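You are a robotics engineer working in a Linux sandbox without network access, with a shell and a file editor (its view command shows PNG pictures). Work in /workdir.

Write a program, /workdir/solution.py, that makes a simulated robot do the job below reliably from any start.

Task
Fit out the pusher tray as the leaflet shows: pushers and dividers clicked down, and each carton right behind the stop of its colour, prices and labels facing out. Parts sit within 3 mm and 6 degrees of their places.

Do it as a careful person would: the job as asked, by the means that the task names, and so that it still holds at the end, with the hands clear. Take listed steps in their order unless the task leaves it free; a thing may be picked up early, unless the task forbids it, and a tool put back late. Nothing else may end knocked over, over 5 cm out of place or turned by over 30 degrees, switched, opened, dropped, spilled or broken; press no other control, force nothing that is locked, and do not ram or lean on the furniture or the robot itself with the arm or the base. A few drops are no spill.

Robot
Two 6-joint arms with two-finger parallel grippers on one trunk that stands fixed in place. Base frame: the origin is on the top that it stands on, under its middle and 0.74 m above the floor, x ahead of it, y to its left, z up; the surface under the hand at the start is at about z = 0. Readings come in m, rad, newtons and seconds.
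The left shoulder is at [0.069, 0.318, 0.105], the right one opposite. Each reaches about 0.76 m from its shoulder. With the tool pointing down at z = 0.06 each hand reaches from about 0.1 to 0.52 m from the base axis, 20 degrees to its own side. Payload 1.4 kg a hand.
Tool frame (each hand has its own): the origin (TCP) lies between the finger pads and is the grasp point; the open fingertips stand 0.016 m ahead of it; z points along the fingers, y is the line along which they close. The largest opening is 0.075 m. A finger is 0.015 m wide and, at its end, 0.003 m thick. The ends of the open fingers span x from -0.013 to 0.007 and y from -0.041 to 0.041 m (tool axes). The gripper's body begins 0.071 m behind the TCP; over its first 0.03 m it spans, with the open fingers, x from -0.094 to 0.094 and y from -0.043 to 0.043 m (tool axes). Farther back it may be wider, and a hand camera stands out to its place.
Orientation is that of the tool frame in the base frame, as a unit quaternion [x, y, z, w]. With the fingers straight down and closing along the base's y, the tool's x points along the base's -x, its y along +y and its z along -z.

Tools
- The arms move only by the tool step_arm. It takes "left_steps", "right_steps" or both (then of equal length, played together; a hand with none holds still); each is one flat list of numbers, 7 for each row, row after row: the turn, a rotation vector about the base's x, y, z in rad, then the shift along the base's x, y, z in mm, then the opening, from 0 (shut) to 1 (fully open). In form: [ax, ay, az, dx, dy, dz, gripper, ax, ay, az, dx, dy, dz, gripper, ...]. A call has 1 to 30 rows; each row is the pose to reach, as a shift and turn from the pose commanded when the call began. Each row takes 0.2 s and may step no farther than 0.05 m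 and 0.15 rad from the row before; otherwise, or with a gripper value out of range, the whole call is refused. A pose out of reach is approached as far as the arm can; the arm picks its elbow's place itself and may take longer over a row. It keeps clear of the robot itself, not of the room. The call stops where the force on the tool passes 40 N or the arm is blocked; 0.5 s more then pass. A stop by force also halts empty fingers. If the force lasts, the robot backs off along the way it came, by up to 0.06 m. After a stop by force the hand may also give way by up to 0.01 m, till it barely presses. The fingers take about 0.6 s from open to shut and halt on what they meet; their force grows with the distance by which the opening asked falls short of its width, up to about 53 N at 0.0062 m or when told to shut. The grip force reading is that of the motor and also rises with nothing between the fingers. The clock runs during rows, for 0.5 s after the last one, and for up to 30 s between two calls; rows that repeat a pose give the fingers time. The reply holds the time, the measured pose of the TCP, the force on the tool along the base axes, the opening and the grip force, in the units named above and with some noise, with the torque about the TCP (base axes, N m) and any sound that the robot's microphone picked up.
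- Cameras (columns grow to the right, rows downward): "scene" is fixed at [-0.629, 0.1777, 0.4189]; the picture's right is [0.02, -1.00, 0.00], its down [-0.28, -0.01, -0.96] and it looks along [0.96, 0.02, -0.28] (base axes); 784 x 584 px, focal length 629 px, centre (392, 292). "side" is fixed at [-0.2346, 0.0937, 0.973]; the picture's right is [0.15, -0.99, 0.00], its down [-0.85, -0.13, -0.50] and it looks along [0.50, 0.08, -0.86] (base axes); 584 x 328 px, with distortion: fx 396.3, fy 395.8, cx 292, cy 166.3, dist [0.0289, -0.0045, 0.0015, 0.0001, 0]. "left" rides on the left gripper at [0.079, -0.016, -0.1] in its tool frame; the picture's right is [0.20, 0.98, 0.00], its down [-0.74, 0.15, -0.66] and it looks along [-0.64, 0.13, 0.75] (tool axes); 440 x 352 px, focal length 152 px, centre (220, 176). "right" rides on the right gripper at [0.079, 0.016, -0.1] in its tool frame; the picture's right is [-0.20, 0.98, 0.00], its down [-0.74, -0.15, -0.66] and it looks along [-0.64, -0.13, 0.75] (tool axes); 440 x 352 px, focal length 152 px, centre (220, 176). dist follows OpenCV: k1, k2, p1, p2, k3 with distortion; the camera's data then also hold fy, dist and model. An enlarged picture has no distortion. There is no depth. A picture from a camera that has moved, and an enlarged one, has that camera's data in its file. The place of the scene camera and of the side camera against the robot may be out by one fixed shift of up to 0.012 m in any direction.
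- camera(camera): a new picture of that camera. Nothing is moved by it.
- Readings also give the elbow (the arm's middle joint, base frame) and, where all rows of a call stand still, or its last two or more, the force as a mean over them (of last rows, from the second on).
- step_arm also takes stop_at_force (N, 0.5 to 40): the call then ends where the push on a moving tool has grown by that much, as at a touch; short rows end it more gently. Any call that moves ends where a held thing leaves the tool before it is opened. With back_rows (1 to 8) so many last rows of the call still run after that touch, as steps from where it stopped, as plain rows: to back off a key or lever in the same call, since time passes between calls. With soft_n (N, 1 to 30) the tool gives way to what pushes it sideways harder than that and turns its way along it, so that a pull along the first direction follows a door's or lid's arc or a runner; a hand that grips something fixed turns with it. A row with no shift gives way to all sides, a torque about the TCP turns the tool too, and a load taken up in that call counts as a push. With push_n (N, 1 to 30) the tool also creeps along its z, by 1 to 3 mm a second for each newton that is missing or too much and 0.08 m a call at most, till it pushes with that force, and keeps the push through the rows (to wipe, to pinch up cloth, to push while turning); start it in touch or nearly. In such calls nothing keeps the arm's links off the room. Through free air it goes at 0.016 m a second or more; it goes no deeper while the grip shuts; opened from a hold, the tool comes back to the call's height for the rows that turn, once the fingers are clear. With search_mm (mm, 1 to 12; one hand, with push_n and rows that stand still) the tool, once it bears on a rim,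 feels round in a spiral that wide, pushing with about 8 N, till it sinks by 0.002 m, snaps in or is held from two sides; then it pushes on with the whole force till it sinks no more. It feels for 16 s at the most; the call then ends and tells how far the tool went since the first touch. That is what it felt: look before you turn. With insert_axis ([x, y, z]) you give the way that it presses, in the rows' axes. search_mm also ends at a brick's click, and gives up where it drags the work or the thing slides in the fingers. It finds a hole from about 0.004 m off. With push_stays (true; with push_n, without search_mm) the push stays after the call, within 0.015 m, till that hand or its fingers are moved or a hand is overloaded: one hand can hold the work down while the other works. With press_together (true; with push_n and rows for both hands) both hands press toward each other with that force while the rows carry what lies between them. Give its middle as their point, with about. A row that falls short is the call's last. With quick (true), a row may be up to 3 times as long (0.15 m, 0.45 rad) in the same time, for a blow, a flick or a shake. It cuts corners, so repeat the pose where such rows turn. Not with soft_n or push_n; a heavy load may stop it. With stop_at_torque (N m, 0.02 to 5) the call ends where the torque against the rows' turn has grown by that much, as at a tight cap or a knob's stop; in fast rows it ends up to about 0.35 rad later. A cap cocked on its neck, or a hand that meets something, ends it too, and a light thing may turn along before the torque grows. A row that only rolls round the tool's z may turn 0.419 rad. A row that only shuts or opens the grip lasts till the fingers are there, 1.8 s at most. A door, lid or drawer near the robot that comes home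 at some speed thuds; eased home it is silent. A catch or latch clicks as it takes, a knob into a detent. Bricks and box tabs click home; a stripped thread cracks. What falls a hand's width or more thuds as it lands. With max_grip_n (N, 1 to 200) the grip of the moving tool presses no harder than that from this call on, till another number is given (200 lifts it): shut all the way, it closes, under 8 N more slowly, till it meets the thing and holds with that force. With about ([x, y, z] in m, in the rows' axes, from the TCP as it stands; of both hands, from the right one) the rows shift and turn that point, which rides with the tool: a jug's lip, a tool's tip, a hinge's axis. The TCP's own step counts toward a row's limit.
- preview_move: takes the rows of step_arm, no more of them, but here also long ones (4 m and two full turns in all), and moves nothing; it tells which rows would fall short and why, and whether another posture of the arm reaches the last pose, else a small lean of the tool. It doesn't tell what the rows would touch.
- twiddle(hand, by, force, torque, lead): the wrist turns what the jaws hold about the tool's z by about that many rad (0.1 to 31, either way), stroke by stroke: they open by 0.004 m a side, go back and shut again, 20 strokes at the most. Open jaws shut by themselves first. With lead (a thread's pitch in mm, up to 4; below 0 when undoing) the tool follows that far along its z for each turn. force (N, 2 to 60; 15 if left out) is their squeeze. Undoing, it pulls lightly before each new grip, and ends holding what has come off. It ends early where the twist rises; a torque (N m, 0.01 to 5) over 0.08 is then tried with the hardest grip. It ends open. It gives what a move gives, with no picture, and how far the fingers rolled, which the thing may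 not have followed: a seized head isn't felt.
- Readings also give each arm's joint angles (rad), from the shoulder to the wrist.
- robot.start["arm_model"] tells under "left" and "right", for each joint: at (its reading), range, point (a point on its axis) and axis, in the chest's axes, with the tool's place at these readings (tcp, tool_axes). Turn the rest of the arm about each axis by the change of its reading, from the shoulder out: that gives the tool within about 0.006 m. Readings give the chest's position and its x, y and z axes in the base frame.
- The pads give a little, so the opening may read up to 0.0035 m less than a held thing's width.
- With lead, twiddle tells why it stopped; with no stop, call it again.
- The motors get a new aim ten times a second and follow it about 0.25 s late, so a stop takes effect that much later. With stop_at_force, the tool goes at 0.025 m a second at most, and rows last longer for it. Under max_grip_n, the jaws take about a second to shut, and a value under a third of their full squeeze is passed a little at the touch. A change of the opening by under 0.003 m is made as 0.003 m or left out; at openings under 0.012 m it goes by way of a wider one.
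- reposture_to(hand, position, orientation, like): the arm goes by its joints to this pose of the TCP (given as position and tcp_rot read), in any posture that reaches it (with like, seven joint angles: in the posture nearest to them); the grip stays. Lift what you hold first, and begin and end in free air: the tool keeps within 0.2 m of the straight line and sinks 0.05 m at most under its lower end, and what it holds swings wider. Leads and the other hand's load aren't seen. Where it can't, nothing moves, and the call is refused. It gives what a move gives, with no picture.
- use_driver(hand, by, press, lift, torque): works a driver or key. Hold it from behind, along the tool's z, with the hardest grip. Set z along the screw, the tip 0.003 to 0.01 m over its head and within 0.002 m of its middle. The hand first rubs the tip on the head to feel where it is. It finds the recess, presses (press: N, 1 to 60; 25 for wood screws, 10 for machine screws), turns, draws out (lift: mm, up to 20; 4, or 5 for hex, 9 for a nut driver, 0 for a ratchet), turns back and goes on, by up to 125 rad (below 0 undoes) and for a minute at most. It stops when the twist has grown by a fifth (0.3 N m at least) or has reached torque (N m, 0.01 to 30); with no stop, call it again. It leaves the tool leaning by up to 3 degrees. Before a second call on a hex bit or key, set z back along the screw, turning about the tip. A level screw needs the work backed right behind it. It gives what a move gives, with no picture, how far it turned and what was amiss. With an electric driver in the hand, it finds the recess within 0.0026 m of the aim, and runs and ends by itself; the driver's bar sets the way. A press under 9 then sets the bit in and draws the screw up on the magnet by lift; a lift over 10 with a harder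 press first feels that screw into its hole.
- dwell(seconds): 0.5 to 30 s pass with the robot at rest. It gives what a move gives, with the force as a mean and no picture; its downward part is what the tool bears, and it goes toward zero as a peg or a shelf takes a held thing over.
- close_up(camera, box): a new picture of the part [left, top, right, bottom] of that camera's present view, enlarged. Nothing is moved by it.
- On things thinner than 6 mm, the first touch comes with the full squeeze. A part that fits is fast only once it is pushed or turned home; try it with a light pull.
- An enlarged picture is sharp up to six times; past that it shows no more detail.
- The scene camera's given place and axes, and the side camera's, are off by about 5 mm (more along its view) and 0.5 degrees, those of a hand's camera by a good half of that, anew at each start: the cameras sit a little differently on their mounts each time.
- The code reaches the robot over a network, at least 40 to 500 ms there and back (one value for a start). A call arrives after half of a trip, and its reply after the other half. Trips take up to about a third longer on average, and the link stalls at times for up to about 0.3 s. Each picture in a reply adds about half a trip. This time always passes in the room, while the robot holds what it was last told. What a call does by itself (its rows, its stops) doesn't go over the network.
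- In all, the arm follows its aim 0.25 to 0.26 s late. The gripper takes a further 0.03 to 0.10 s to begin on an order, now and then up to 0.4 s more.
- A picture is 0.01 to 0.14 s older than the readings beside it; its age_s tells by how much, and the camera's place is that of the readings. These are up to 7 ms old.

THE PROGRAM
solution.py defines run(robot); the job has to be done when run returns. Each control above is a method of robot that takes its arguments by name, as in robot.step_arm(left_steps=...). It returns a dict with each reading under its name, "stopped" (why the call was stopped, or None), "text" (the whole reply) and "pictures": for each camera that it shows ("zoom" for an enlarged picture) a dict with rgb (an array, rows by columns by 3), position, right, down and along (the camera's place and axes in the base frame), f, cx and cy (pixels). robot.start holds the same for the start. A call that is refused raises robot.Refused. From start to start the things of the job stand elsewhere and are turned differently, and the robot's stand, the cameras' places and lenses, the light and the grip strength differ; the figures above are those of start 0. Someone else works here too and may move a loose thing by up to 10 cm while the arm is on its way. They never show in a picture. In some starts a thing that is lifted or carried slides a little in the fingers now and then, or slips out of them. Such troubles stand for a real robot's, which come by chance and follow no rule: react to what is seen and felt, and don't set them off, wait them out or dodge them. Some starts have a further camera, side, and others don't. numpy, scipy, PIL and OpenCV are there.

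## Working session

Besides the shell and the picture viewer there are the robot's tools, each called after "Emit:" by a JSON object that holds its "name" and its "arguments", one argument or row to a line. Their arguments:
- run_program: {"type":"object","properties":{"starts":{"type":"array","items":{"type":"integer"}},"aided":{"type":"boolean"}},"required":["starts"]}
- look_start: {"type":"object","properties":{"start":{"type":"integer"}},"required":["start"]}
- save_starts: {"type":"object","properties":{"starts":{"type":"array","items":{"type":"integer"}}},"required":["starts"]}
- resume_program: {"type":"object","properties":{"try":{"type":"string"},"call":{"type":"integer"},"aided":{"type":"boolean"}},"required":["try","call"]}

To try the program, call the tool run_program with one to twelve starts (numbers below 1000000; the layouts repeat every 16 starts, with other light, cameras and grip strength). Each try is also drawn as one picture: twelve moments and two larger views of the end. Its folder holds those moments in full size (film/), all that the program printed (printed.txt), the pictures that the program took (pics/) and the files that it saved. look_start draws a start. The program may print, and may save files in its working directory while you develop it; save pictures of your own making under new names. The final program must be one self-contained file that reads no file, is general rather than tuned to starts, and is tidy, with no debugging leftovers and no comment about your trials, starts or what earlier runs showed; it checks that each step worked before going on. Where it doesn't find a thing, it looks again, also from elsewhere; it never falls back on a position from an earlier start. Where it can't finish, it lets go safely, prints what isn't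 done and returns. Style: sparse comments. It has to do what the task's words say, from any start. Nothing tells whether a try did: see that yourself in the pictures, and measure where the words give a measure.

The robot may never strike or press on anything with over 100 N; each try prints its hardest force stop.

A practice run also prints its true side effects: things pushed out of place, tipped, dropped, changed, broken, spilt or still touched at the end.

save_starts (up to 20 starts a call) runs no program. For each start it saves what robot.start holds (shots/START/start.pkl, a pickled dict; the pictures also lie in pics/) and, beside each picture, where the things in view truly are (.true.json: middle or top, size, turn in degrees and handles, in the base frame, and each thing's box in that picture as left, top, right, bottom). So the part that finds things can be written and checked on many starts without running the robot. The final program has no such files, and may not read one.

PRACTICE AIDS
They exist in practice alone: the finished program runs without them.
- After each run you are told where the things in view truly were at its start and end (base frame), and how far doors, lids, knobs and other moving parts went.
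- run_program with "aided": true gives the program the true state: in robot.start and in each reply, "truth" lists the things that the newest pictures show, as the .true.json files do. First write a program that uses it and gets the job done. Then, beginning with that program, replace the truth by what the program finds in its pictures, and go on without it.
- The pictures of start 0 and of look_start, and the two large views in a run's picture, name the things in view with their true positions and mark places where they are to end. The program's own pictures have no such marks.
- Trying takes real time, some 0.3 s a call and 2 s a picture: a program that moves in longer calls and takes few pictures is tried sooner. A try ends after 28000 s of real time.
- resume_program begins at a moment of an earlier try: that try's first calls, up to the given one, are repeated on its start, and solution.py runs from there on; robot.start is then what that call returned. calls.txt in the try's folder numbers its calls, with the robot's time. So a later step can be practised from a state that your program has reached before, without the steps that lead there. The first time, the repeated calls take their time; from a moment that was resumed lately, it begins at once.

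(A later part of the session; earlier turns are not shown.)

```bash
cd /workdir; cat src/52_survey.py
```

```text
# ---------------------------------------------------------------- finding the things

def nearby(T, step, heights=(0,)):
    return [shift(x, y, z) @ T for x, y in itertools.product((0, -step, step), repeat=2) for z in heights]


@lru_cache
def assembly(seats):
    """The tray as one shape with the parts of these seats."""
    return Shape(TRAY.solids + [Solid(place(seat.at, s.corners) / MM, s.bevel / MM, s.rgb)
                                for seat in seats for s in seat.kind.shape.solids])


def best_fit(views, shape, starts, prior, reach):
    """The best of several fits in the first view, refined in all; prior gives the belief for each start."""
    T = max((Fit(views[:1], shape, S, prior(S), np.geomspace(reach, 1, 5), 9) for S in starts), key=lambda fit: fit.score).T
    return Fit(views, shape, T, prior(T), (2.5, 2, 1.5, 1, 0.7))


class Survey(World):
    """Finds the things and keeps track of them with the hand cameras."""

    def __init__(self, robot):
        super().__init__(robot)
        self.lookouts = {arm: lookouts(arm) for arm in self.arms}
        self.sightings = []

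    def shoot(self, arm):
        return Shot(arm, self.other(arm), self.robot.camera(camera=arm.side)['pictures'][arm.side])

    def outlook(self, space, P, need, earlier=(), normal=None):
        """The free posture, unlike the earlier ones, that best shows the points; and how well it shows each.

        With a normal, the points are on a face that is to be seen squarely."""
        arm, Q = space.arm, self.lookouts[space.arm]
        C = arm.camera(Q)
        worth = sharpness(C, P) * (1 if normal is None else (unit(C[:, None, :3, 3] - P) @ normal) ** 2)
        bias = np.exp(-0.06 * np.abs(Q - arm.q) @ (2, 1, 1, 1, 1, 0.5))
        for q in earlier:
            bias *= 1 - np.exp(-np.sum((C - arm.camera(q))[:, :3, 3] ** 2, 1) / 0.16 ** 2 - np.sum((Q - q) ** 2, 1) / 1.6 ** 2)
        gain, best = bias * (worth @ need), (0, None, None)
        for i in np.argsort(-gain)[:200]:
            if gain[i] > 1.1 * best[0] and space.clearance(Q[i, None], arm.gap)[0] > 0.022:
                to = P - C[i, :3, 3]
                depth = cast(space.obstacles + arm.body(Q[i], arm.gap), C[i, :3, 3], unit(to))[0]
                shown = worth[i] * (depth > np.linalg.norm(to, axis=1) - 0.025)
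                if bias[i] * (shown @ need) > best[0]:
                    best = bias[i] * (shown @ need), Q[i], shown
        return best[1:]

    def tour(self, arm, P, most, enough=0.0, earlier=()):
        """Yields shots of the points from several sides, until they have been seen well enough."""
        self.park(self.other(arm))
        self.ascend(arm)
        need, earlier = np.ones(len(P)), list(earlier)
        for _ in range(most):
            q, shown = self.outlook(self.space(arm), P, need / need.mean(), earlier)
            if q is None or need.mean() < enough:
                return
            earlier.append(q)
            try:
                self.travel(arm, q, None if arm.load else OPEN)
            except NoWay:
                continue
            need *= 1 - 0.6 * shown
            yield self.shoot(arm)

    def scan(self, P, most):
        """Shots of a part of the table, each arm taking the points nearer to it."""
        far, shots = cdist(P, [arm.foot for arm in self.arms]), []
        for k in (1, 0):
            mine = (far.argmin(1) == k) & (far.min(1) > 0.1)
            for shot in self.tour(self.arms[k], P[mine], most, 0.1) if mine.sum() > 2 else ():
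                for u in (0.25, 0.75):
                    shot.enlarge(shot.wide.size * (u, 0.25), shot.wide.size / 2)
                shots.append(shot)
        return shots

    def inspect(self, P, count, earlier=()):
        """Close shots of one thing."""
        shots = []
        for arm in sorted(self.arms, key=lambda arm: np.linalg.norm(arm.foot - P.mean(0)) + bool(arm.load)):
            for shot in self.tour(arm, P, count - len(shots), earlier=[s.q for s in earlier if s.arm is arm]):
                shot.enlarge_on(P)
                shots.append(shot)
            if len(shots) == count:
                break
        return shots

    def rise(self):
        for arm in self.arms:
            T = arm.tool()
            lifted = arm.joints(frame((*T[:2, 3], max(T[2, 3], 0.165)), T[:3, :3]))
            lifted[3] = min(lifted[3], 1.5)
            arm.move([lifted, np.array([arm.q[0], -0.62, 1.95, 1.42, PI / 2, 0])])

    def lock_on(self, shot, T, spread):
        """Fits the tray in a shot whose camera may be turned by that much."""
        C, grid = shot.C, np.arange(-3, 4) * 2 * DEG
        starts = [C @ turn(a, b) @ inv(C) @ T for a in grid for b in grid if np.hypot(a, b) < spread + DEG]
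        return best_fit(shot.views([]), TRAY, starts, lambda S: belief(S, 0.02, 0.01, 0.05, 0.05), 7)

    def tray_in(self, shot):
        area = np.mgrid[-0.1:0.7:0.05, -0.5:0.7:0.05].reshape(2, -1).T
        guesses = Evidence([shot], [], area).guesses(TRAY_KIND, 6)
        fits = [Fit(shot.views([])[:1], TRAY, S, belief(S, 0.03, 0.02, 0.08, 0.1), (16, 11, 8, 5, 3, 2, 1), 10)
                for T in guesses for S in (T @ turn(z=k * PI / 2) for k in range(4))]
        fits = [self.lock_on(shot, fit.T, 2 * DEG) for fit in sorted(fits, key=lambda fit: -fit.score)[:4]]
        return [fit for fit in fits if fit.seen > 70]

    def find_tray(self):
        fits = []
        for arm, heading in itertools.product(self.arms, (0, -0.8, -0.4, 0.6, -1.3)):
            self.travel(arm, np.array([heading * np.sign(arm.foot[1]), -0.3, 1.75, 1.43, PI / 2, 0]))
            fits += self.tray_in(self.shoot(arm))
            best = max(fits, key=lambda fit: fit.score, default=None)
            log('tray?', arm.side, heading, best and (round(best.score, 2), round(best.seen), best.T[:3, 3] * 1e3))  #D
            if best and best.score > (0.6 if heading == 0 else 0.5):
                self.tray.spot = Spot(TRAY_KIND.settled(best.T))
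                return arm
        raise Trouble('the tray was not found')

    def calibrate(self, arm):
        good, P = 0, place(self.tray.T, [(x, y, 0.022) for x in (-0.1, 0, 0.1) for y in (-0.09, 0.085)])
        for shot in self.tour(arm, P, 14):
            shot.enlarge_on(place(self.tray.T, TRAY.corners * 1.1))
            fit = self.lock_on(shot, self.tray.T, (6, 6, 4, 2, 2, 2)[good] * DEG)
            log('tray', arm.side, round(fit.score, 2), round(fit.seen), offset(self.tray.T, fit.T) * U)  #D
            if fit.score > 0.4 and fit.seen > 100:
                good += 1
                self.sightings.append(Sighting(shot, self.tray.spot, fit))
                adjust(self.arms, self.sightings)
                self.bounds = [(self.tray.T, WALL), (self.tray.T, LEAFLET_ZONE)]
            if good == 6:
                return
        if good < 3:
            raise Trouble(f'the {arm.side} camera does not make out the tray')

    def fixed(self):
        return [t for t in self.things if t.clicked]

    def tray_moved(self, T):
        spot = Spot(TRAY_KIND.settled(T))
        for thing in self.things:
            if thing.seat or thing is self.tray:
                thing.spot = spot

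    def tray_seen(self, shot, order=1):
        """The tray as fitted to a shot, beginning with its first or its last picture."""
        T, fixed = self.tray.T, self.fixed()
        views, shape = shot.views(self.scene(self.tray, *fixed))[::order], assembly(tuple(t.seat for t in fixed))
        fit = best_fit(views, shape, nearby(T, 3 * MM), lambda S: belief(S, 0.004, 0.003, 0.01, 0.01), 3.5)
        if fit.score < 0.5:
            starts = [S @ turn(z=a * DEG) for S in nearby(T, 8 * MM) for a in (-3, 0, 3)]
            fit = max(fit, best_fit(views, shape, starts, lambda S: belief(S, 0.008, 0.003, 0.01, 0.04), 6), key=lambda f: f.score)
        log('   tray', shot.arm.side, '%.2f' % fit.score, round(fit.seen), offset(T, fit.T) * U)  #D
        keep('tray', shot, fit)  #D
        return fit

    def tray_fit(self, shot):
        """Where the tray is for the hand that took the shot. If it isn't there, it is searched for."""
        T, fit = self.tray.T, self.tray_seen(shot)
        if fit.score < 0.36:
            self.seek_tray(Kind('tray', assembly(tuple(t.seat for t in self.fixed())), ['dark', 'grey'], rests=UPRIGHT))
            raise Trouble('the tray was not where it had been')
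        if np.linalg.norm((fit.T - T)[:2, 3]) > 4 * MM or abs(yaw_of(inv(T) @ fit.T)) > 0.9 * DEG:
            self.tray_moved(fit.T)
        self.sightings.append(Sighting(shot, self.tray.spot, fit))
        return fit.T

    def aligned(self, shots, T):
        """Those of the shots that show the tray well, with their cameras shifted so that it is at T."""
        fits = [self.tray_seen(shot, -1) for shot in shots]
        for shot, fit in zip(shots, fits):
            shot.correction = T @ inv(fit.T) @ shot.correction
        return [shot for shot, fit in zip(shots, fits) if fit.score > 0.45]

    def seek_tray(self, kind):
        P = self.area()
        P = P[np.linalg.norm(P - self.tray.T[:3, 3], axis=1) < 0.2]
        shots, others = self.scan(self.unhidden(P), 3), self.scene(self.tray, *(t for t in self.things if t.seat))
        guesses = Evidence(shots, others + self.bounds[:1], P).guesses(kind, 8, yaw_of(self.tray.T) + np.arange(-42, 43, 3) * DEG)
        best = max((Match(kind, T, shots, others) for T in [self.tray.T] + guesses), key=lambda match: match.score)
        log('   tray again', '%.2f' % best.score, offset(self.tray.T, best.T) * U)  #D
        if best.score > 0.4:
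            self.tray_moved(best.T)

    def adopt(self, thing, match):
        self.sightings = [s for s in self.sightings if s.spot is not thing.spot]
        thing.leave(Spot(match.T))
        self.sightings += [Sighting(shot, thing.spot, fit) for shot, fit in match.fits.items()
                           if fit.score > 0.4 and thing is not self.leaflet]

    def vacant(self, kind, T):
        P = place(T, kind.shape.points)
        return all((t.shape.distance(place(inv(t.T), P)) < (3 * MM if t.kind is kind else -2 * MM)).mean() < 0.3
                   for t in self.things if t.T is not None)

    def best_match(self, kind, evidence, shots, count, fallen):
        def guesses():
            if kind in STOP_KINDS.values() and self.holder.spot:
                pockets = np.array([self.holder.T @ shift(x, 0, 0.012) for x in POCKETS])
                yield pockets[evidence.support(evidence.field(kind), kind, pockets).argmax()]
            if kind is LEAFLET_KIND:
                yield from evidence.guesses(kind, 10, yaw_of(self.tray.T) + np.arange(-20, 21, 2.5) * DEG)
            else:
                yield from evidence.guesses(kind, count)
            if fallen:
                yield from evidence.askew(kind, count // 2)

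        best = None
        for T in guesses():
            match = Match(kind, T, shots, self.scene(), 14 if kind is LEAFLET_KIND else 8)
            if self.vacant(kind, match.T) and (best is None or match.score > best.score):
                best = match
                if best.score > 0.64:
                    break
        rng = np.random.default_rng(count)
        for k in range(30 if best and fallen and best.score < 0.64 else 1 if best else 0):
            T = best.T @ nudge(rng.normal(size=6) * np.repeat((0.003, 0.003 / kind.shape.radius), 3) * (k > 0))
            best = max(best, Match(kind, T, shots, self.scene(), 4), key=lambda match: match.score)
        return best

    def missing(self):
        return [t for t in self.things if t.T is None]

    def find(self, shots, P):
        """Searches the shots for the missing things, round the points. What is doubtful gets a closer look."""
        sought = self.missing()
        for attempt in range(4):
            if not self.missing() or not shots:
                break
            evidence, failed = Evidence(shots, self.scene() + self.bounds[:1], P), set()
            for thing in self.missing():
                fallen = thing.last is not None
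                match = thing.kind not in failed and self.best_match(thing.kind, evidence, shots, 12 + 10 * attempt, fallen)
                sure = 0.3 if thing is self.leaflet else 0.55
                if match and attempt and 0.2 < match.score < sure:
                    closer = self.inspect(place(match.T, thing.shape.corners), 2)
                    match = Match(thing.kind, match.T, closer or shots, self.scene())
                    shots, sure = shots + closer, min(sure, 0.45) if attempt > fallen else sure
                log('find', attempt, thing.name, match and ('%.2f' % match.score, round(match.seen), match.T[:3, 3] * 1e3, match.T[2, :3]))  #D
                if match and match.score > sure:
                    self.adopt(thing, match)
                    evidence.explain(match.T, thing.shape)
                else:
                    failed.add(thing.kind)
        adjust(self.arms, self.sightings)
        for thing in sought:
            if thing.spot:
                self.refine(thing, shots)
        adjust(self.arms, self.sightings)

    def refine(self, thing, shots):
        """Fits a found thing once more, and tells its front from its back."""
        closer, others = [], self.scene(thing)
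        for _ in range(4):
            T = Match(thing.kind, thing.T, shots + closer, others, 4).T
            flip, margin = facing(thing.kind, T, shots + closer, others) if thing.kind.marks else (np.eye(4), 9)
            log('refine', thing.name, offset(thing.T, T) * U, round(margin, 1))  #D
            if margin > 3.5:
                break
            closer += self.inspect(place(T, thing.shape.corners), 2, closer)
        self.adopt(thing, Match(thing.kind, T @ flip, shots + closer, others, 3))

    def area(self):
        """Points over the part of the table that the things may stand on."""
        grid = np.mgrid[-0.46:0.55:0.05, -0.27:0.36:0.05, 0.03:0.04].reshape(3, -1).T
        return place(self.bounds[0][0], grid)

    def unhidden(self, P):
        T, shape = self.bounds[1]
        return P[shape.distance(place(inv(T), P)) > -0.03]

    def survey(self):
        self.rise()
        first = self.find_tray()
        self.bounds = [(self.tray.T, WALL), (self.tray.T, LEAFLET_ZONE)]
        for arm in (first, self.other(first)):
            self.calibrate(arm)
        self.find(self.scan(self.unhidden(self.area()), 12), self.area())
        if self.leaflet.spot:
            self.bounds[1] = self.leaflet.T, LEAFLET_BULK
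        known = self.scene(self.leaflet) + [(frame(arm.foot), ARM_FOOT) for arm in self.arms]
        self.table = ConvexHull(np.vstack([place(T, shape.corners)[:, :2] for T, shape in known]))
        self.floor = 0.0

    def review(self, shots, things):
        """Forgets those of the things that the shots should show and don't. Tells whether there were any."""
        gone = []
        for thing in things:
            match = Match(thing.kind, thing.T, shots, self.scene(thing), 6, 2)
            log('   review', thing.name, '%.2f' % match.score, round(match.seen), '%.1f' % (1e3 * thing.kind.distance(thing.T, match.T)))  #D
            if match.seen > 60 and (match.score < 0.25 or match.score > 0.5 and thing.kind.distance(thing.T, match.T) > 0.014):
                gone.append(thing)
        for thing in gone:
            thing.leave(None)
        return bool(gone)

    def loose(self, P=None, reach=0.0):
        """The things that rest outside the tray; all, or those near the points."""
        return [t for t in self.things[2:] if t.spot and not t.seat
                and (P is None or t.shape.distance(place(inv(t.T), P)).min() < reach)]

    def seek(self):
        """Looks for the missing things round where they last were, then farther and farther."""
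        for reach in (0.13, 0.26, 2.0):
            lost = [t for t in self.missing() if t is not self.leaflet]
            if not lost:
                return
            P = self.area()
            if all(t.last is not None for t in lost):
                P = P[cdist(P[:, :2], [place(t.last, t.shape.middle)[:2] for t in lost]).min(1) < reach]
            shots = self.scan(self.unhidden(P), 3 + len(P) // 25) if len(P) else []
            if shots:
                self.review(shots, self.loose(P, 0.03))
                self.find(shots, P)
```

```bash
cd /workdir; cat src/55_plan.py src/70_job.py
```

```text
# ---------------------------------------------------------------- choosing grasps

class Seat:
    """A place in the tray, the offsets by which a part comes in, the points where it is pressed to click, the height up
    to which it has to stay upright and how far off it may look (mm); and how hard the hand that holds it pushes (N)."""

    def __init__(self, kind, at, entry, push=0, buttons=(), upright=30, play=5):
        self.kind, self.at, self.push = kind, shift(*np.array(at) * MM), push
        self.upright, self.play = upright * MM, play * MM
        self.entry, self.buttons = ([shift(*np.array(p) * MM) for p in points] for points in (entry, buttons))

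    def posture(self, arm, S, E, G):
        X = S @ E
        return arm.leaning(X @ G, X[:3, 3]) if E[2, 3] > self.upright else arm.joints(X @ G)


def stages():
    walls, lanes = lane_places()
    return [[Seat(PUSHER_KIND, (x, 0, FLOOR), [(0, 0, 16)], 8, [(0, -12, 10), (0, -68, 10), (0, 67, 34), (0, -12, 10)])
             for x in lanes],
            [Seat(DIVIDER_KIND, (x, 0, FLOOR), [(aside, 0, 82), (0, 0, 16)], 35, [(0, y, 52) for y in (0, -62, 62, 0)])
             for x, aside in zip(walls, (-5, 2, 2, 0))],
            [Seat(STOP_KINDS[c], (x, -90.7, FLOOR), [(0, 0, 21)], 11, play=3.5) for x, c in zip(lanes, LANES)],
            [Seat(CARTON_KINDS[c], (x, -73, 22.3), [(0, 30, 49), (0, 30, 34), (0, 2.5, 6)], upright=50, play=2.9)
             for x, c in zip(lanes, LANES)]]


STAGES = stages()
DONE, ONWARD = -2, -1


def levelled(T, gap, skew=0.0):
    """Tool poses raised off the table and, unless they slant much, set to close level (or at a skew); the direction
    from which each is approached; and whether it can be used."""
    slanted = np.abs(T[..., 2, 1:2]) > 0.25
    y = unit(T[..., :3, 1] * np.where(slanted, 1, (1, 1, 0)) + (1e-6, 0, 0))
    x = unit(np.cross(y, T[..., :3, 2]) + (0, 1e-6, 0))
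    way = unit(UP - y * y[..., 2:])
    if skew:
        axis = np.cross(y, UP)
        x, y = (v * np.cos(skew) + np.cross(axis, v) * np.sin(skew)
                + axis * (axis * v).sum(-1, keepdims=True) * (1 - np.cos(skew)) for v in (x, y))
    L = T.copy()
    L[..., :3, :3] = np.stack([x, y, np.cross(x, y)], -1)
    L = shifted(L, 8 * MM * (T - L)[..., :3, 2])
    lift = np.maximum(0, -carried(L, np.array([(-0.011, 0, 0.016), (0.007, 0, 0.016)]))[..., 2].min(-1))
    L = shifted(L, lift[..., None] * UP)
    return L, way, (lift < 7 * MM) & (L[..., 2, 2] < -0.2) & (lowest(fingers(L, gap)) > -0.5 * MM)


def widened(opening, skew):
    return np.minimum(OPEN, opening + 0.028 * abs(skew))


def strain(arm, Q, grace=0.0):
    """What the first of the postures costs, with all of them within the joints' range."""
    margin = slack(Q) + grace
    tool = forward(Q[0])[3][..., 2, :3]
    cost = 2 * (1 - margin[0] / 0.25).clip(0) ** 2 + (1 - margin.min(0) / 0.06).clip(0)
    cost += 0.8 * (1 + tool[..., 2]) + 1.5 * (tool @ arm.mount[:3, 2] + 0.7).clip(0)
    return np.where(margin.min(0) > 0.02, cost, np.inf)


class Planner:
    """Finds the cheapest chain of grasps that takes a thing to a goal, by way of the table or from hand to hand.

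    A hold is an arm with a grasp. The goals are seats, or poses on the table."""

    def __init__(self, world, thing, goals):
        self.world, self.thing, self.goals = world, thing, goals
        self.grasps = thing.kind.grasps + ([thing.grasp] if thing.arm else [])
        self.G, self.opening, self.parting, cost = (
            np.array([getattr(g, name) for g in self.grasps]) for name in ('G', 'opening', 'parting', 'cost'))
        self.grace = np.array([bool(thing.arm) and g is thing.grasp for g in self.grasps])
        self.extra = {arm: cost.copy() for arm in world.arms}
        for arm, grasp in thing.failed_holds:
            D = inv(grasp.G) @ self.G
            self.extra[arm] += 2.0 * (np.linalg.norm(D[:, :3, 3], axis=1) < 0.012) * (D.trace(0, 1, 2) > 3.96)
        self.holds = list(itertools.product(world.arms, self.grasps))
        self.spaces = {arm: world.space(arm, thing, parked=True) for arm in world.arms}
        self.checked = set()

    def tightness(self, arm, Q, gap, cost, least, ample):
        """Adds to the costs for postures that come close to something."""
        i = np.flatnonzero(np.isfinite(cost))
        if len(i):
            clear = self.spaces[arm].clearance(Q[:, i].reshape(-1, 6), np.tile(gap[i], len(Q)), True)
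            clear = clear.reshape(len(Q), -1).min(0) + 2 * MM * self.grace[i]
            cost[i] += np.where(clear > least, 4 * (1 - clear / ample).clip(0) ** 2, np.inf)
        return cost

    def on_table(self, arm, X, skew=0.0, k=slice(None)):
        T, way, fine = levelled(X @ self.G[k], widened(self.opening[k], skew), skew)
        low, near, high = (shifted(T, d) for d in (0.003 * way, 0.03 * way, 0.03 * way + 0.04 * UP))
        Q = np.array([arm.joints(low), arm.joints(near), arm.leaning(high, high[..., :3, 3])])
        return Q, np.where(fine, strain(arm, Q) + self.extra[arm][k] + 4 * (1 - way[..., 2]), np.inf)

    def in_air(self, arm, X, k=slice(None)):
        Q = np.array([arm.joints(X @ self.G[k] @ shift(z=-back)) for back in (0, 0.03, 0.07)])
        margin = slack(Q).min(0)
        cost = 2 * (1 - margin / 0.3).clip(0) ** 2 + 0.5 * (1 + (X @ self.G[k])[..., 2, 2])
        return Q, np.where(margin > 0.08, cost + self.extra[arm][k], np.inf)

    def table_cost(self, arm, X, skew=0.0):
        Q, cost = self.on_table(arm, X, skew)
        return self.tightness(arm, Q, widened(self.opening, skew), cost + abs(skew) * 4, 2 * MM, 15 * MM)

    @cached_property
    def picks(self):
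        """What it costs to pick the thing up with each hold, and the skew for it. A standing divider gives way."""
        X = self.thing.T
        skews = np.array([0, -12, 12, -24, 24, -36, 36] if self.thing.kind is DIVIDER_KIND and X[2, 2] > 0.98 else [0]) * DEG
        cost = np.array([np.concatenate([self.table_cost(arm, X, skew) for arm in self.world.arms]) for skew in skews])
        return cost.min(0), skews[cost.argmin(0)]

    def seat_cost(self, arm, S, seat, flip):
        G = flip @ self.G
        Q = np.array([seat.posture(arm, S, E, G) for E in [np.eye(4), *seat.entry, shift(z=0.04)]])
        cost = np.where(levelled(S @ G, self.parting)[2], strain(arm, Q, 0.02 * self.grace) + self.extra[arm], np.inf)
        return self.tightness(arm, Q, self.parting, cost, 0.5 * MM, 8 * MM)

    @cached_property
    def ends(self):
        """The ways to finish as (goal, the thing's pose there), and what each costs with each hold."""
        kind, ends, costs = self.thing.kind, [], []
        for goal in self.goals:
            for F in kind.flips[:2 if kind is DIVIDER_KIND else 1]:
                seat = isinstance(goal, Seat)
                X = self.world.tray.T @ goal.at if seat else goal
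                ends.append((goal, X @ F))
                costs.append(np.concatenate([self.seat_cost(arm, X, goal, F) if seat else self.table_cost(arm, X @ F)
                                             for arm in self.world.arms]))
        return ends, np.array(costs)

    @cached_property
    def stations(self):
        """Poses for a change of grasp, whether each is in the air, and what each costs with each hold."""
        world, rng = self.world, np.random.default_rng(len(self.thing.failed_holds))
        spots = world.free_spots(self.thing, 300) if self.thing.kind not in STOP_KINDS.values() else np.zeros((0, 4, 4))
        P = rng.uniform((0.14, -0.15, 0.17), (0.42, 0.2, 0.34), (3000, 3))
        P = P[np.min([shape.distance(place(inv(T), P)) for T, shape in world.fixtures()], axis=0) > 0.12][:1200]
        air = np.array([frame(p, R) for p, R in zip(P, Rotation.random(len(P), rng).as_matrix())])
        air = air @ frame(-self.thing.shape.middle)
        cost = [np.vstack([way(arm, X)[1] + toll for way, poses, toll in ((self.on_table, spots, 1.5), (self.in_air, air, 3))
                           for X in np.array_split(poses[:, None], 80)]) for arm in world.arms]
        return np.concatenate([spots, air]), np.arange(len(cost[0])) >= len(spots), np.hstack(cost)

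    def fellows(self, n):
        """The holds that can take the thing from hold n in the air."""
        arm, grasp = self.holds[n]
        other = self.world.other(arm)
        if arm not in grasp.mates:
            count, hand = len(self.thing.kind.grasps), arm.hand(grasp.G, grasp.parting)
            grasp.mates[arm] = room(other.hand(self.G[:count], self.opening[:count]), hand, 3) > 7 * MM
        mates = np.append(grasp.mates[arm], False)[:len(self.grasps)]
        return np.concatenate([mates & (a is other) for a in self.world.arms])

    def posture(self, s, n):
        X, aloft, _ = self.stations
        arm, grasp = self.holds[n]
        return (self.in_air if aloft[s] else self.on_table)(arm, X[s], k=n % len(self.grasps))[0], grasp.opening

    def works(self, s, n, m):
        """Checks a change from hold n to hold m; what fails is struck from the costs."""
        _, aloft, cost = self.stations
        for k in (n, m):
            if (s, k) not in self.checked and cost[s, k] < np.inf:
                self.checked.add((s, k))
                if self.spaces[self.holds[k][0]].clearance(*self.posture(s, k), True).min() < 0.016:
                    cost[s, k] = np.inf
            if cost[s, k] == np.inf:
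                return False
        for j, k in ((n, m), (m, n)) if aloft[s] else ():
            (Q, gap), other = self.posture(s, k), self.holds[k][0]
            if Space(self.holds[j][0], other.body(Q[0], gap)).clearance(*self.posture(s, j)).min() < 4 * MM:
                cost[s, m] = np.inf
                return False
        return True

    def search(self, most=np.inf):
        """The plan's cost and its steps as (arm, grasp, pose at which it ends, how), or None."""
        thing, (ends, finish) = self.thing, self.ends
        if thing.arm:
            begin = np.array([0 if hold == (thing.arm, thing.grasp) else np.inf for hold in self.holds])
        else:
            begin = self.picks[0]
        last = finish.min(0)
        guess = np.minimum(last, last.min() + 3)
        heap = sorted((c + guess[n], c, n, -1, -1) for n, c in enumerate(begin) if c + guess[n] < np.inf)
        reached, checks = {}, 0

        def offer(n, targets):
            _, aloft, cost = self.stations
            s = np.flatnonzero(cost[:, n] < np.inf)
            total = cost[s, n, None] + cost[np.ix_(s, targets)]
            total[np.ix_(aloft[s], ~self.fellows(n)[targets])] = np.inf
            for k in np.flatnonzero(total.min(0, initial=np.inf) < np.inf):
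                c = reached[n][0] + total[:, k].min()
                heapq.heappush(heap, (c + guess[targets[k]], c, targets[k], n, s[total[:, k].argmin()]))

        while heap and heap[0][0] < most and checks < 600:
            _, c, m, n, s = heapq.heappop(heap)
            if m == DONE:
                goal, X = ends[finish[:, n].argmin()]
                steps = [(*self.holds[n], X, goal)]
                while reached[n][1] >= 0:
                    _, n, s = reached[n]
                    steps.insert(0, (*self.holds[n], self.stations[0][s], 'air' if self.stations[1][s] else 'table'))
                return c, steps, 0.0 if thing.arm else self.picks[1][n]
            if m == ONWARD:
                offer(n, [k for k in range(len(self.holds)) if k not in reached])
            elif m not in reached:
                checks += n >= 0
                if n >= 0 and not self.works(s, n, m):
                    offer(n, [m])
                    continue
                reached[m] = c, n, s
                heapq.heappush(heap, (c + last[m], c + last[m], DONE, m, -1))
                heapq.heappush(heap, (c + last.min() + 3, c, ONWARD, m, -1))
        return None


# ---------------------------------------------------------------- the job

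class Job(Hands):
    def free(self, seats):
        return [seat for seat in seats if not any(t.seat is seat for t in self.things)]

    def hindrance(self, thing, seat, seats):
        """How hard the seats of other kinds are to get at with this one filled."""
        spot, total = thing.spot, 0.0
        thing.spot, thing.seat = self.tray.spot, seat
        for other in seats:
            if other.kind is not thing.kind:
                later = next(t for t in self.things if t.kind is other.kind)
                total += min(Planner(self, later, [other]).ends[1].min(), 30)
        thing.spot, thing.seat = spot, None
        return total

    def cheapest(self, seats, most=np.inf):
        """The cost of the best plan for one of the seats, its thing and the seats open to that."""
        best = most, None, None
        for thing in self.things:
            goals = [seat for seat in seats if seat.kind is thing.kind]
            if goals and thing.spot and not thing.seat:
                in_the_way = self.on_tray(thing) or not thing.kind.at_rest(thing.T)
                extra = self.hindrance(thing, goals[0], seats) / 2 - 25 * in_the_way
                plan = Planner(self, thing, goals).search(best[0] - extra)
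                if plan:
                    best = plan[0] + extra, thing, goals
        return best

    def choose(self, seats):
        """The next thing to move and where to: into the tray, or out of the way of what is to go there."""
        cost, *choice = self.cheapest(seats)
        wanted = [t for t in self.loose() if any(seat.kind is t.kind for seat in seats)]
        P = np.array([t.T[:3, 3] for t in wanted] + [(self.tray.T @ seat.at)[:3, 3] for seat in seats])
        for blocker in self.loose(P, 0.16) if cost > 8 else ():
            if blocker.kind in CARTON_KINDS.values() or blocker.kind is DIVIDER_KIND:
                spot, blocker.spot = blocker.spot, None
                relieved = self.cheapest(seats, min(cost, 30) - 3.5)
                blocker.spot = spot
                if relieved[1]:
                    spots = self.free_spots(blocker, 400)
                    away = cdist(spots[:, :3, 3], np.vstack([P, self.tray.T[:3, 3]])).min(1) > 0.22
                    spots = spots[away][np.argsort(np.linalg.norm((spots[away] - spot.T)[:, :3, 3], axis=1))[:24]]
                    plan = len(spots) and Planner(self, blocker, list(spots)).search(cost - relieved[0])
                    if plan:
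                        cost, choice = relieved[0] + max(plan[0], 3.5), (blocker, list(spots))
        if not choice[0]:
            for thing in wanted:
                thing.leave(None)
            raise Stuck('no way was found to fit the next part')
        return choice

    def carry(self, thing, goals):
        for _ in range(8):
            plan = Planner(self, thing, goals).search()
            if not plan:
                raise Trouble(f'no way was found for the {thing.name}')
            _, ((arm, grasp, X, how), *rest), skew = plan
            log('STEP', thing.name, 'held' if thing.arm else thing.T[:3, 3] * 1e3, '%.1f' % plan[0], show(plan[1]), round(skew / DEG))  #D
            hold = rest[0][:2] if thing.arm and rest and how == 'air' else (arm, grasp)
            try:
                if not thing.arm:
                    self.pick(thing, arm, grasp, skew)
                elif isinstance(how, Seat):
                    return Fitting(self, thing, how, X).run()
                elif rest and how == 'air':
                    self.hand_over(thing, X, *hold)
                else:
                    self.put(thing, X)
            except Trouble:
                thing.failed_holds += [hold] * (thing.T is not None)
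                raise
            if not (rest or thing.arm):
                return
            checkpoint(self)  #D

    def recover(self):
        for arm in self.arms:
            if arm.load:
                arm.send([arm.aim] * 3, 0.0)
                if not arm.holds(arm.load.grasp):
                    arm.load.leave(None)
            elif arm.gap > arm.opening + 1.5 * MM:
                arm.part(min(OPEN, arm.gap + 0.011))
            self.ascend(arm)

    def set_aside(self, thing):
        rest = thing.kind.rests[-1] if thing.kind in STOP_KINDS.values() else np.eye(4)
        self.carry(thing, [thing.home] * (thing.home is not None) + list(self.free_spots(thing, 30) @ rest))

    def advance(self):
        """Does the next thing that is to be done. False when there is none."""
        held = [t for t in self.things if t.arm]
        unclicked = [t for t in self.things if t.seat and t.seat.buttons and (t.presses_due or not t.clicked)]
        seats = next(filter(None, map(self.free, STAGES)), [])
        if held:
            goals = [seat for seat in seats if seat.kind is held[0].kind]
            if goals and not unclicked and Planner(self, held[0], goals).search():
                self.carry(held[0], goals)
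            else:
                self.set_aside(held[0])
        elif unclicked and unclicked[0].presses_due:
            self.press(unclicked[0])
        elif unclicked:
            unclicked[0].leave(Spot(unclicked[0].T))
            raise Trouble(f'the {unclicked[0].name} does not click')
        elif self.may_slide:
            self.slide_tray()
        elif seats:
            self.seek()
            self.carry(*self.choose(seats))
            adjust(self.arms, self.sightings)
        else:
            shots = self.inspect(place(self.tray.T, CARTONS['blue'].corners + (0, -0.073, 0)), 2)
            shots = self.aligned(shots, self.tray.T)
            for thing in self.things:
                if thing.seat and not thing.seat.buttons:
                    self.check_seat(thing, shots)
            return False
        return True

    def let_go(self, arm):
        """Puts down what the arm still holds; failing that, lowers it where it is until it bears on something."""
        with suppress(Trouble):
            self.set_aside(arm.load)
        with suppress(Trouble):
            while arm.load and self.space(arm).height(arm.q[None])[0] > 2 * MM:
                arm.creep_to(shift(z=-0.01) @ arm.tool())
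        if arm.load:
            arm.load.leave(None)
            self.withdraw(arm, min(OPEN, arm.gap + 0.02))

    def work(self):
        setbacks, shaken = 0, False
        while setbacks < 30:
            checkpoint(self)  #D
            try:
                if shaken:
                    self.recover()
                shaken = False
                if self.table is None:
                    self.survey()
                elif not self.advance():
                    break
            except (Trouble, self.robot.Refused) as trouble:
                print(f'Trying again: {trouble}.')
                log('TROUBLE', trouble); halt(self)  #D
                setbacks, shaken = setbacks + (8 if isinstance(trouble, Stuck) else 1), True

    def finish(self):
        for arm in self.arms:
            with suppress(Trouble, self.robot.Refused):
                if arm.load:
                    self.let_go(arm)
                self.park(arm)
        left = [seat.kind.name for seats in STAGES for seat in self.free(seats)]
        print('Not in the tray: ' + ', '.join(left) + '.' if left else 'All parts are in the tray.')


def run(robot):
    job = Job(robot)
    try:
        job.work()
    finally:
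        job.finish()
```

```bash
cd /workdir; cat src/60_hands.py
```

```text
# ---------------------------------------------------------------- handling the parts

POKES = np.array([turn(z=yaw * DEG) @ turn(y=tilt * DEG) @ turn(z=roll * DEG) @ turn(x=PI) @ shift(0.002, 0, -0.016)
                  for yaw in range(0, 360, 30) for tilt in (0, 15, 30, 45) for roll in (0, 90, 180, 270)])


class Hands(Survey):
    """The single steps: pick up, put down, hand over and press home."""

    may_slide = True

    def look_at(self, arm, thing):
        shot = self.shoot(arm)
        shot.enlarge_on(place(thing.T, thing.shape.corners))
        return shot

    def confirm(self, thing, shot):
        """Where the shot has a resting thing, for the hand that took it."""
        fit = best_fit(shot.views(self.scene(thing))[::-1], thing.shape, nearby(thing.T, 5 * MM),
                       lambda S: belief(S, 0.006, 0.002, 0.012, 0.06), 5)
        log('   confirm', thing.name, '%.2f' % fit.score, round(fit.seen), offset(thing.T, fit.T) * U)  #D
        keep('confirm', shot, fit)  #D
        if fit.score < 0.4:
            thing.leave(None)
            raise Trouble(f'the {thing.name} is not where it was')
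        if self.review([shot], [t for t in self.loose(thing.T[None, :3, 3], 0.15) if t is not thing]):
            raise Trouble(f'something near the {thing.name} has moved')
        return fit

    def check_grip(self, thing, shots):
        """Fits a held thing, which may have slid between the pads. Tells by how much it has."""
        arm, before = thing.arm, thing.T
        if not arm.holds(thing.grasp):
            raise Trouble(f'the {thing.name} has slipped out')
        H, views = arm.tool(), [view for shot in shots for view in shot.views(self.scene(thing))][::-1]

        def prior(T):
            A = adjoint(inv(H) @ T)
            return T, A.T @ np.diag(np.array([0.003, 0.0015, 0.003, 0.012, 0.04, 0.012]) ** -2) @ A

        fit = Fit(views, thing.shape, before, prior(before), (3.5, 2.5, 2, 1.5, 1, 0.7))
        if fit.score < max(0.55, thing.match - 0.12):
            starts = [H @ shift(x * MM, 0, z * MM) @ turn(y=a * DEG) @ thing.grip
                      for x in (-7, 0, 7) for z in (-6, 0, 6, 12) for a in (0, -8, 8, -17, 17, -28, 28)]
            other = best_fit(views, thing.shape, starts, prior, 5)
            fit = other if other.score > max(fit.score + 0.1, 0.5) else fit
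        log('   grip', '%.2f' % fit.score, round(fit.seen), offset(inv(thing.grip), inv(fit.T) @ H) * U, 'gap %.1f' % (arm.gap * 1e3))  #D
        keep('grip', shots, fit)  #D
        thing.match = fit.score
        thing.regrip(inv(H) @ (fit.T if fit.score > 0.35 else before))
        return thing.kind.distance(before, thing.T)

    def shut(self, arm, grasp, thing):
        arm.send([arm.aim] * 4, 0.0, grasp.squeeze)
        log('   shut gap %.1f' % (arm.gap * 1e3), arm.force)  #D
        if not arm.holds(grasp):
            arm.part(grasp.opening)
            raise Trouble(f'the {arm.side} hand did not get hold of the {thing.name}')

    def close_on(self, arm, grasp, thing, T, way=UP):
        arm.settle(shifted(T, 0.03 * way), 3 * MM, 2)
        arm.creep_to(T)
        self.shut(arm, grasp, thing)

    def withdraw(self, arm, opening):
        """Lets go and rises clear."""
        arm.part(opening)
        arm.creep(shift(z=0.03) @ arm.tool(), stride=0.003)

    def on_tray(self, thing):
        return TRAY.distance(place(inv(self.tray.T) @ thing.T, thing.shape.points)).min() < 3 * MM

    def pick(self, thing, arm, grasp, skew):
        opening = widened(grasp.opening, skew)
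        T, way, _ = levelled(thing.T @ grasp.G, opening, skew)
        self.descend(arm, shifted(T, 0.03 * way + 0.04 * UP), opening)
        shot = self.look_at(arm, thing)
        fit = self.confirm(thing, shot)
        self.sightings.append(Sighting(shot, thing.spot, fit))
        X = fit.T @ grasp.G
        self.close_on(arm, grasp, thing, levelled(X, opening, skew)[0], way)
        free = thing.kind.at_rest(thing.T) and not self.on_tray(thing)
        thing.home = thing.T if free else thing.home
        raised = (arm.tool() - X)[2, 3] * (not skew)
        thing.take(arm, grasp, inv(shift(z=raised) @ X) @ fit.T)
        arm.creep(shift(z=0.022 if free else 0.05) @ arm.tool(), stride=0.002)
        self.ascend(arm)
        self.check_grip(thing, [self.look_at(arm, thing)])

    def put(self, thing, X):
        """Puts a thing down, unless it has slid so far that this has to be planned anew."""
        arm = thing.arm
        self.descend(arm, shift(z=0.05) @ X @ inv(thing.grip))
        if self.check_grip(thing, [self.look_at(arm, thing)]) > 8 * MM:
            return
        T = X @ inv(thing.grip)
        arm.settle(shift(z=0.02) @ T, 4 * MM, 1)
        arm.creep_to(shift(z=0.004) @ T)
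        arm.creep(shift(z=-0.004) @ T, 0.5 * (arm.aim - arm.q))
        opening = thing.grasp.opening
        thing.leave(Spot(thing.kind.settled(thing.T)))
        self.withdraw(arm, opening)
        self.ascend(arm)

    def hand_over(self, thing, X, taker, grasp):
        giver = thing.arm
        self.park(taker)
        self.travel(giver, giver.joints(X @ inv(thing.grip)))
        giver.settle(X @ inv(thing.grip), 4 * MM, 1)
        if self.check_grip(thing, [self.look_at(giver, thing)]) > 8 * MM:
            return
        self.travel(taker, taker.joints(thing.T @ grasp.G @ shift(z=-0.07)), grasp.opening)
        shot = self.look_at(taker, thing)
        fit = best_fit(shot.views(self.scene(thing))[::-1], thing.shape, nearby(thing.T, 6 * MM, (-6 * MM, 0, 6 * MM)),
                       lambda S: belief(S, 0.006, 0.006, 0.025, 0.025), 5)
        log('   offered', '%.2f' % fit.score, round(fit.seen), offset(thing.T, fit.T) * U)  #D
        keep('offered', shot, fit)  #D
        T = (fit.T if fit.score > 0.35 else thing.T) @ grasp.G
        try:
            taker.settle(T @ shift(z=-0.035), 2.5 * MM)
            taker.creep_to(T, 2 * MM)
            self.shut(taker, grasp, thing)
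        except Trouble:
            taker.creep(T @ shift(z=-0.07), stride=0.004)
            raise
        opening = thing.grasp.opening
        thing.take(taker, grasp, inv(grasp.G))
        giver.part(opening)
        giver.creep(giver.tool() @ shift(z=-0.07), stride=0.004)
        self.check_grip(thing, [self.look_at(taker, thing)])
        self.travel(giver, self.rest_posture(giver))

    def elbow_room(self):
        """The shift of the tray, well under 5 cm, that takes the stops' slots away from the arms' feet; or None."""
        ways = np.array([(d * np.cos(a), d * np.sin(a), 0) for d in (0, 0.022, 0.03, 0.038) for a in np.arange(24) * PI / 12])
        X = shifted(self.tray.T, ways)
        slots = carried(X, np.array([seat.at[:3, 3] for seat in STAGES[2]]))
        far = np.min([np.linalg.norm(slots - arm.foot, axis=2) for arm in self.arms], axis=(0, 2))
        clear = room([(X, TRAY)], self.scene(self.tray) + self.fixtures())
        cost = (0.132 - far).clip(0) + 0.4 * np.linalg.norm(ways, axis=1) + (0.02 - clear).clip(0) + (clear < 0.008)
        return ways[cost.argmin()] if far[0] < 0.118 and ways[cost.argmin()].any() else None

    def slide_tray(self):
        """Draws the empty tray along by its rear rail. That is done once at the most."""
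        tray, way, planner = self.tray, self.elbow_room(), Planner(self, self.tray, [])
        if way is None or planner.picks[0].min() == np.inf or len(tray.failed_holds) > 3:
            self.may_slide = False
            return
        arm, grasp = planner.holds[planner.picks[0].argmin()]
        tray.failed_holds.append((arm, grasp))
        self.descend(arm, shift(z=0.07) @ tray.T @ grasp.G, grasp.opening)
        self.close_on(arm, grasp, tray, self.tray_fit(self.look_at(arm, tray)) @ grasp.G)
        start, self.may_slide = arm.tool(), False
        for pull in np.arange(0, 20, 1.5):
            arm.creep(shift(*way) @ start, arm.give(pull * unit(way)))
            log('   slid', pull, way * 1e3, (arm.tool() - start)[:3, 3] * 1e3, offset(start, arm.tool())[3:] / DEG, arm.force)  #D
            if (way - (arm.tool() - start)[:3, 3]) @ unit(way) < 5 * MM:
                break
        arm.relax()
        self.tray_moved(arm.tool() @ inv(start) @ tray.T)
        self.withdraw(arm, grasp.opening)
        self.ascend(arm)
        self.tray_fit(self.look_at(arm, tray))

    def seat_shot(self, arm, seat):
        shot, long = self.shoot(arm), seat.kind.shape.radius > 0.08
        for P in place(inv(shot.C) @ self.tray.T @ seat.at, [(0, -0.085, 0.01), (0, 0.085, 0.01)] if long else [(0, 0, 0.025)]):
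            if shot.wide.shows(P, 10) and shot.wide.pixel(P)[1] < 0.68 * shot.wide.size[1]:
                shot.enlarge(shot.wide.pixel(P), shot.wide.size / (3 if long else 2.5))
        return shot

    def listen(self, arm, thing):
        """A snap tells that the part is home; a pop, that some part has come loose."""
        if 'pop' in arm.heard:
            for part in self.fixed():
                part.presses_due = part.seat.buttons[:1]
        if arm.snapped and thing.seat.buttons:
            thing.presses_due, thing.clicked = [], True
        arm.heard = set()

    def misfit(self, thing, shots):
        """None if the part sits right in shots that are aligned with the tray; else its fit."""
        S, middle = thing.T, frame(thing.shape.middle)
        starts = [S @ shift(0, y, z) for y, z in ((0, 0), (0.005, 0), (0.01, 0), (-0.004, 0), (0, 0.005), (0, 0.01))]
        views = [view for shot in shots for view in shot.views(self.scene(thing))][::-1]
        seated = Fit(views, thing.shape, S, belief(S, 0.003, 0.001, 0.015, 0.03), (2.5, 2, 1.5, 1, 0.7))
        fit = best_fit(views, thing.shape, starts, lambda T: belief(T, 0.003, 0.002, 0.04, 0.04), 4) if views else seated
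        fit = fit if fit.score > seated.score + 0.1 else seated
        off = offset(S @ middle, fit.T @ middle)
        log('   seated?', thing.name, '%.2f' % seated.score, '%.2f' % fit.score, round(fit.seen), off * U)  #D
        keep('seated', shots, fit)  #D
        near = np.linalg.norm(off[:3]) < thing.seat.play and np.linalg.norm(off[3:]) < 5.3 * DEG
        return None if fit.seen < 25 or near and fit.score > 0.3 else fit

    def check_seat(self, thing, shots):
        """A part counts as loose again if it doesn't sit right, also with a further look."""
        fit = self.misfit(thing, shots)
        if fit and len(shots) < 2:
            fit = self.misfit(thing, shots + self.aligned(self.inspect(place(thing.T, thing.shape.corners), 1), self.tray.T))
        if fit:
            thing.leave(Spot(fit.T) if fit.score > 0.45 else None)
            raise Trouble(f'the {thing.name} does not sit right')

    def poke(self, thing, button):
        """The arm and the pose of its shut fingers for pressing on a part."""
        pokes, options = POKES[np.abs(POKES[:, 0, 0]) > 0.98] if thing.kind is DIVIDER_KIND else POKES, []
        for arm in self.arms:
            Q = np.array([arm.joints(shift(z=z) @ thing.T @ button @ pokes) for z in (0, 0.014, 0.04)])
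            cost, space = strain(arm, Q) + 0.4 * np.abs(Q[0] - arm.q).sum(1), self.space(arm, parked=True)
            options += [(cost[i], arm, button @ pokes[i]) for i in np.argsort(cost)[:60]
                        if cost[i] < np.inf and space.clearance(Q[1:, i], 0.0).min() > 0.007]
        if not options:
            raise Trouble(f'no fingertip gets to the {thing.name}')
        return min(options, key=lambda option: option[0])[1:]

    def press(self, thing):
        """Presses a part home, at the next of its buttons."""
        button, *thing.presses_due = thing.presses_due
        arm, poke = self.poke(thing, button)
        self.descend(arm, shift(z=0.045) @ thing.T @ poke, 0.0)
        shot = self.seat_shot(arm, thing.seat)
        tray = self.tray_fit(shot)
        S, shot.correction = tray @ thing.seat.at, self.tray.T @ inv(tray)
        if not thing.clicked:
            self.check_seat(thing, [shot])
        if apart(arm.tool(), S @ poke)[0] > 0.06:
            self.descend(arm, shift(z=0.045) @ S @ poke, 0.0)
        arm.heard = set()
        arm.settle(shift(z=0.014) @ S @ poke, 2.5 * MM, 2)
        arm.creep(shift(z=-0.002) @ S @ poke)
        arm.bear((S @ button)[:3, 3], 36)
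        self.listen(arm, thing)
        arm.creep(shift(z=0.03) @ S @ poke, stride=0.004)
        self.ascend(arm)


class Fitting:
    """Brings a held part into its seat by sight. A small part is watched by the other hand's camera as well."""

    PROBES = [(0, 0), (0, 0), (0.9, 0), (-0.9, 0), (0, 1.2), (0, -1.2), (0.9, -1.2), (-0.9, 1.2)]

    def __init__(self, hands, thing, seat, X):
        self.hands, self.thing, self.seat, self.arm = hands, thing, seat, thing.arm
        self.S, self.watcher = hands.tray.T @ seat.at, None
        self.flip = inv(self.S) @ X

    def posture(self, E):
        return self.seat.posture(self.arm, self.S, E, self.flip @ inv(self.thing.grip))

    def over(self, E):
        return self.arm.tool(self.posture(E))

    def post_watcher(self):
        hands, corners = self.hands, self.thing.shape.corners
        space = hands.space(hands.other(self.arm))
        space.obstacles += self.arm.body(self.posture(np.eye(4)), OPEN)
        P = np.vstack([place(T, corners) for T in (self.S @ self.seat.entry[0], self.S @ self.seat.entry[-1])])
        q, _ = hands.outlook(space, P, np.ones(len(P)), normal=self.S[:3, 1])
        if q is not None:
            with suppress(NoWay):
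                hands.travel(space.arm, q, OPEN)
                self.watcher = space.arm

    def shots(self):
        """What both cameras see, as the holding hand has the tray."""
        hands, shot = self.hands, self.hands.seat_shot(self.arm, self.seat)
        tray = hands.tray_fit(shot)
        self.S = tray @ self.seat.at
        return [shot] + hands.aligned([hands.look_at(self.watcher, self.thing)] if self.watcher else [], tray)

    def look(self):
        """Finds the seat and the part anew. Tells how far the part has slid in the fingers."""
        thing, shots = self.thing, self.shots()
        slid = self.hands.check_grip(thing, shots)
        if thing.kind.marks and thing.match > 0.5:
            flip, margin = facing(thing.kind, thing.T, shots, self.hands.scene(thing))
            log('   facing', flip is thing.kind.flips[0], round(margin, 1))  #D
            if margin > 3 and flip is not thing.kind.flips[0]:
                thing.regrip(thing.grip @ flip)
                raise Trouble(f'the {thing.name} is the wrong way round')
        return slid

    def line_up(self, E, within):
        self.arm.settle(self.over(E), 2.5 * MM, 2)
        for _ in range(2):
            self.look()
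            if self.arm.miss(self.over(E)) > within:
                self.arm.settle(self.over(E), within)
            if self.seat.push or self.arm.miss(self.over(E)) < within:
                break

    def thread(self):
        """Brings a carton's foot in between the dividers, and on to just over its place."""
        above, between, last = self.seat.entry
        for _ in range(4):
            self.line_up(above, 1.3 * MM)
            self.arm.creep(self.over(between))
            if self.look() < 3.5 * MM and apart(self.arm.tool(), self.over(between))[0] < 7 * MM:
                self.arm.creep_to(self.over(last @ shift(0, 0.001, 0.002)), 5 * MM)
                return self.line_up(last, 1.3 * MM)
            self.arm.creep(self.over(above))
        raise Trouble(f'the {self.thing.name} does not go in')

    def snug(self):
        """Lowers a carton almost to the floor and brings its foot up against the stop."""
        arm, aim = self.arm, np.array([0, 2.5, 2]) * MM
        for k in range(4):
            arm.creep(self.over(shift(*aim)))
            if k:
                self.look()
            foot = offset(self.S, self.thing.T)[:3]
            log('   snug', aim * 1e3, offset(self.S, self.thing.T) * U, arm.force)  #D
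            if k and foot[1] < 0.4 * MM:
                return
            aim += ((0, -1.8 * MM, 1.5 * MM) - foot) * (0.5, 1, 0.6)

    def insert(self):
        """Lowers the part into its slots. If it lands on a rim, it is tried again a little to the side."""
        arm, (*before, last) = self.arm, self.seat.entry
        for E in before:
            self.line_up(E, 2 * MM)
            arm.creep_to(self.over(last))
        for x, y in self.PROBES:
            probe = shift(x * MM, y * MM)
            self.line_up(probe @ last, 1.2 * MM)
            T, rim = self.over(probe), last[2, 3] - 7 * MM
            for z in [z * MM for z in (6, -1, -5) if z * MM < rim - 5 * MM]:
                arm.creep(shift(z=z) @ T)
                height = (arm.tool() - T)[2, 3]
                log('   lower', z, (arm.tool() - T)[:3, 3] * 1e3, offset(T, arm.tool())[3:] / DEG, arm.force, arm.heard)  #D
                if height < 4.5 * MM:
                    return
                if height > rim - 2.5 * MM:
                    break
            arm.creep(self.over(last))
        arm.creep(self.over(self.seat.entry[0]))
        raise Trouble(f'the {self.thing.name} does not go in')

    def run(self):
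        hands, thing, seat, arm = self.hands, self.thing, self.seat, self.arm
        hands.descend(arm, self.over(shift(z=0.025) @ seat.entry[0]))
        if not seat.buttons:
            self.post_watcher()
        self.look()
        arm.heard = set()
        if seat.push:
            self.insert()
            if not arm.snapped:
                arm.bear(arm.tool()[:3, 3], seat.push)
        else:
            self.thread()
            self.snug()
        opening = thing.grasp.parting
        thing.leave(hands.tray.spot, seat)
        thing.presses_due = seat.buttons
        hands.listen(arm, thing)
        hands.withdraw(arm, opening)
        if not seat.buttons:
            arm.move(hands.ladder(arm, arm.tool(arm.aim), arm.gap)[:3])
            shots = self.shots()
            for shot in shots:
                shot.correction = thing.T @ inv(self.S) @ shot.correction
            hands.check_seat(thing, shots)
        hands.ascend(arm)
```

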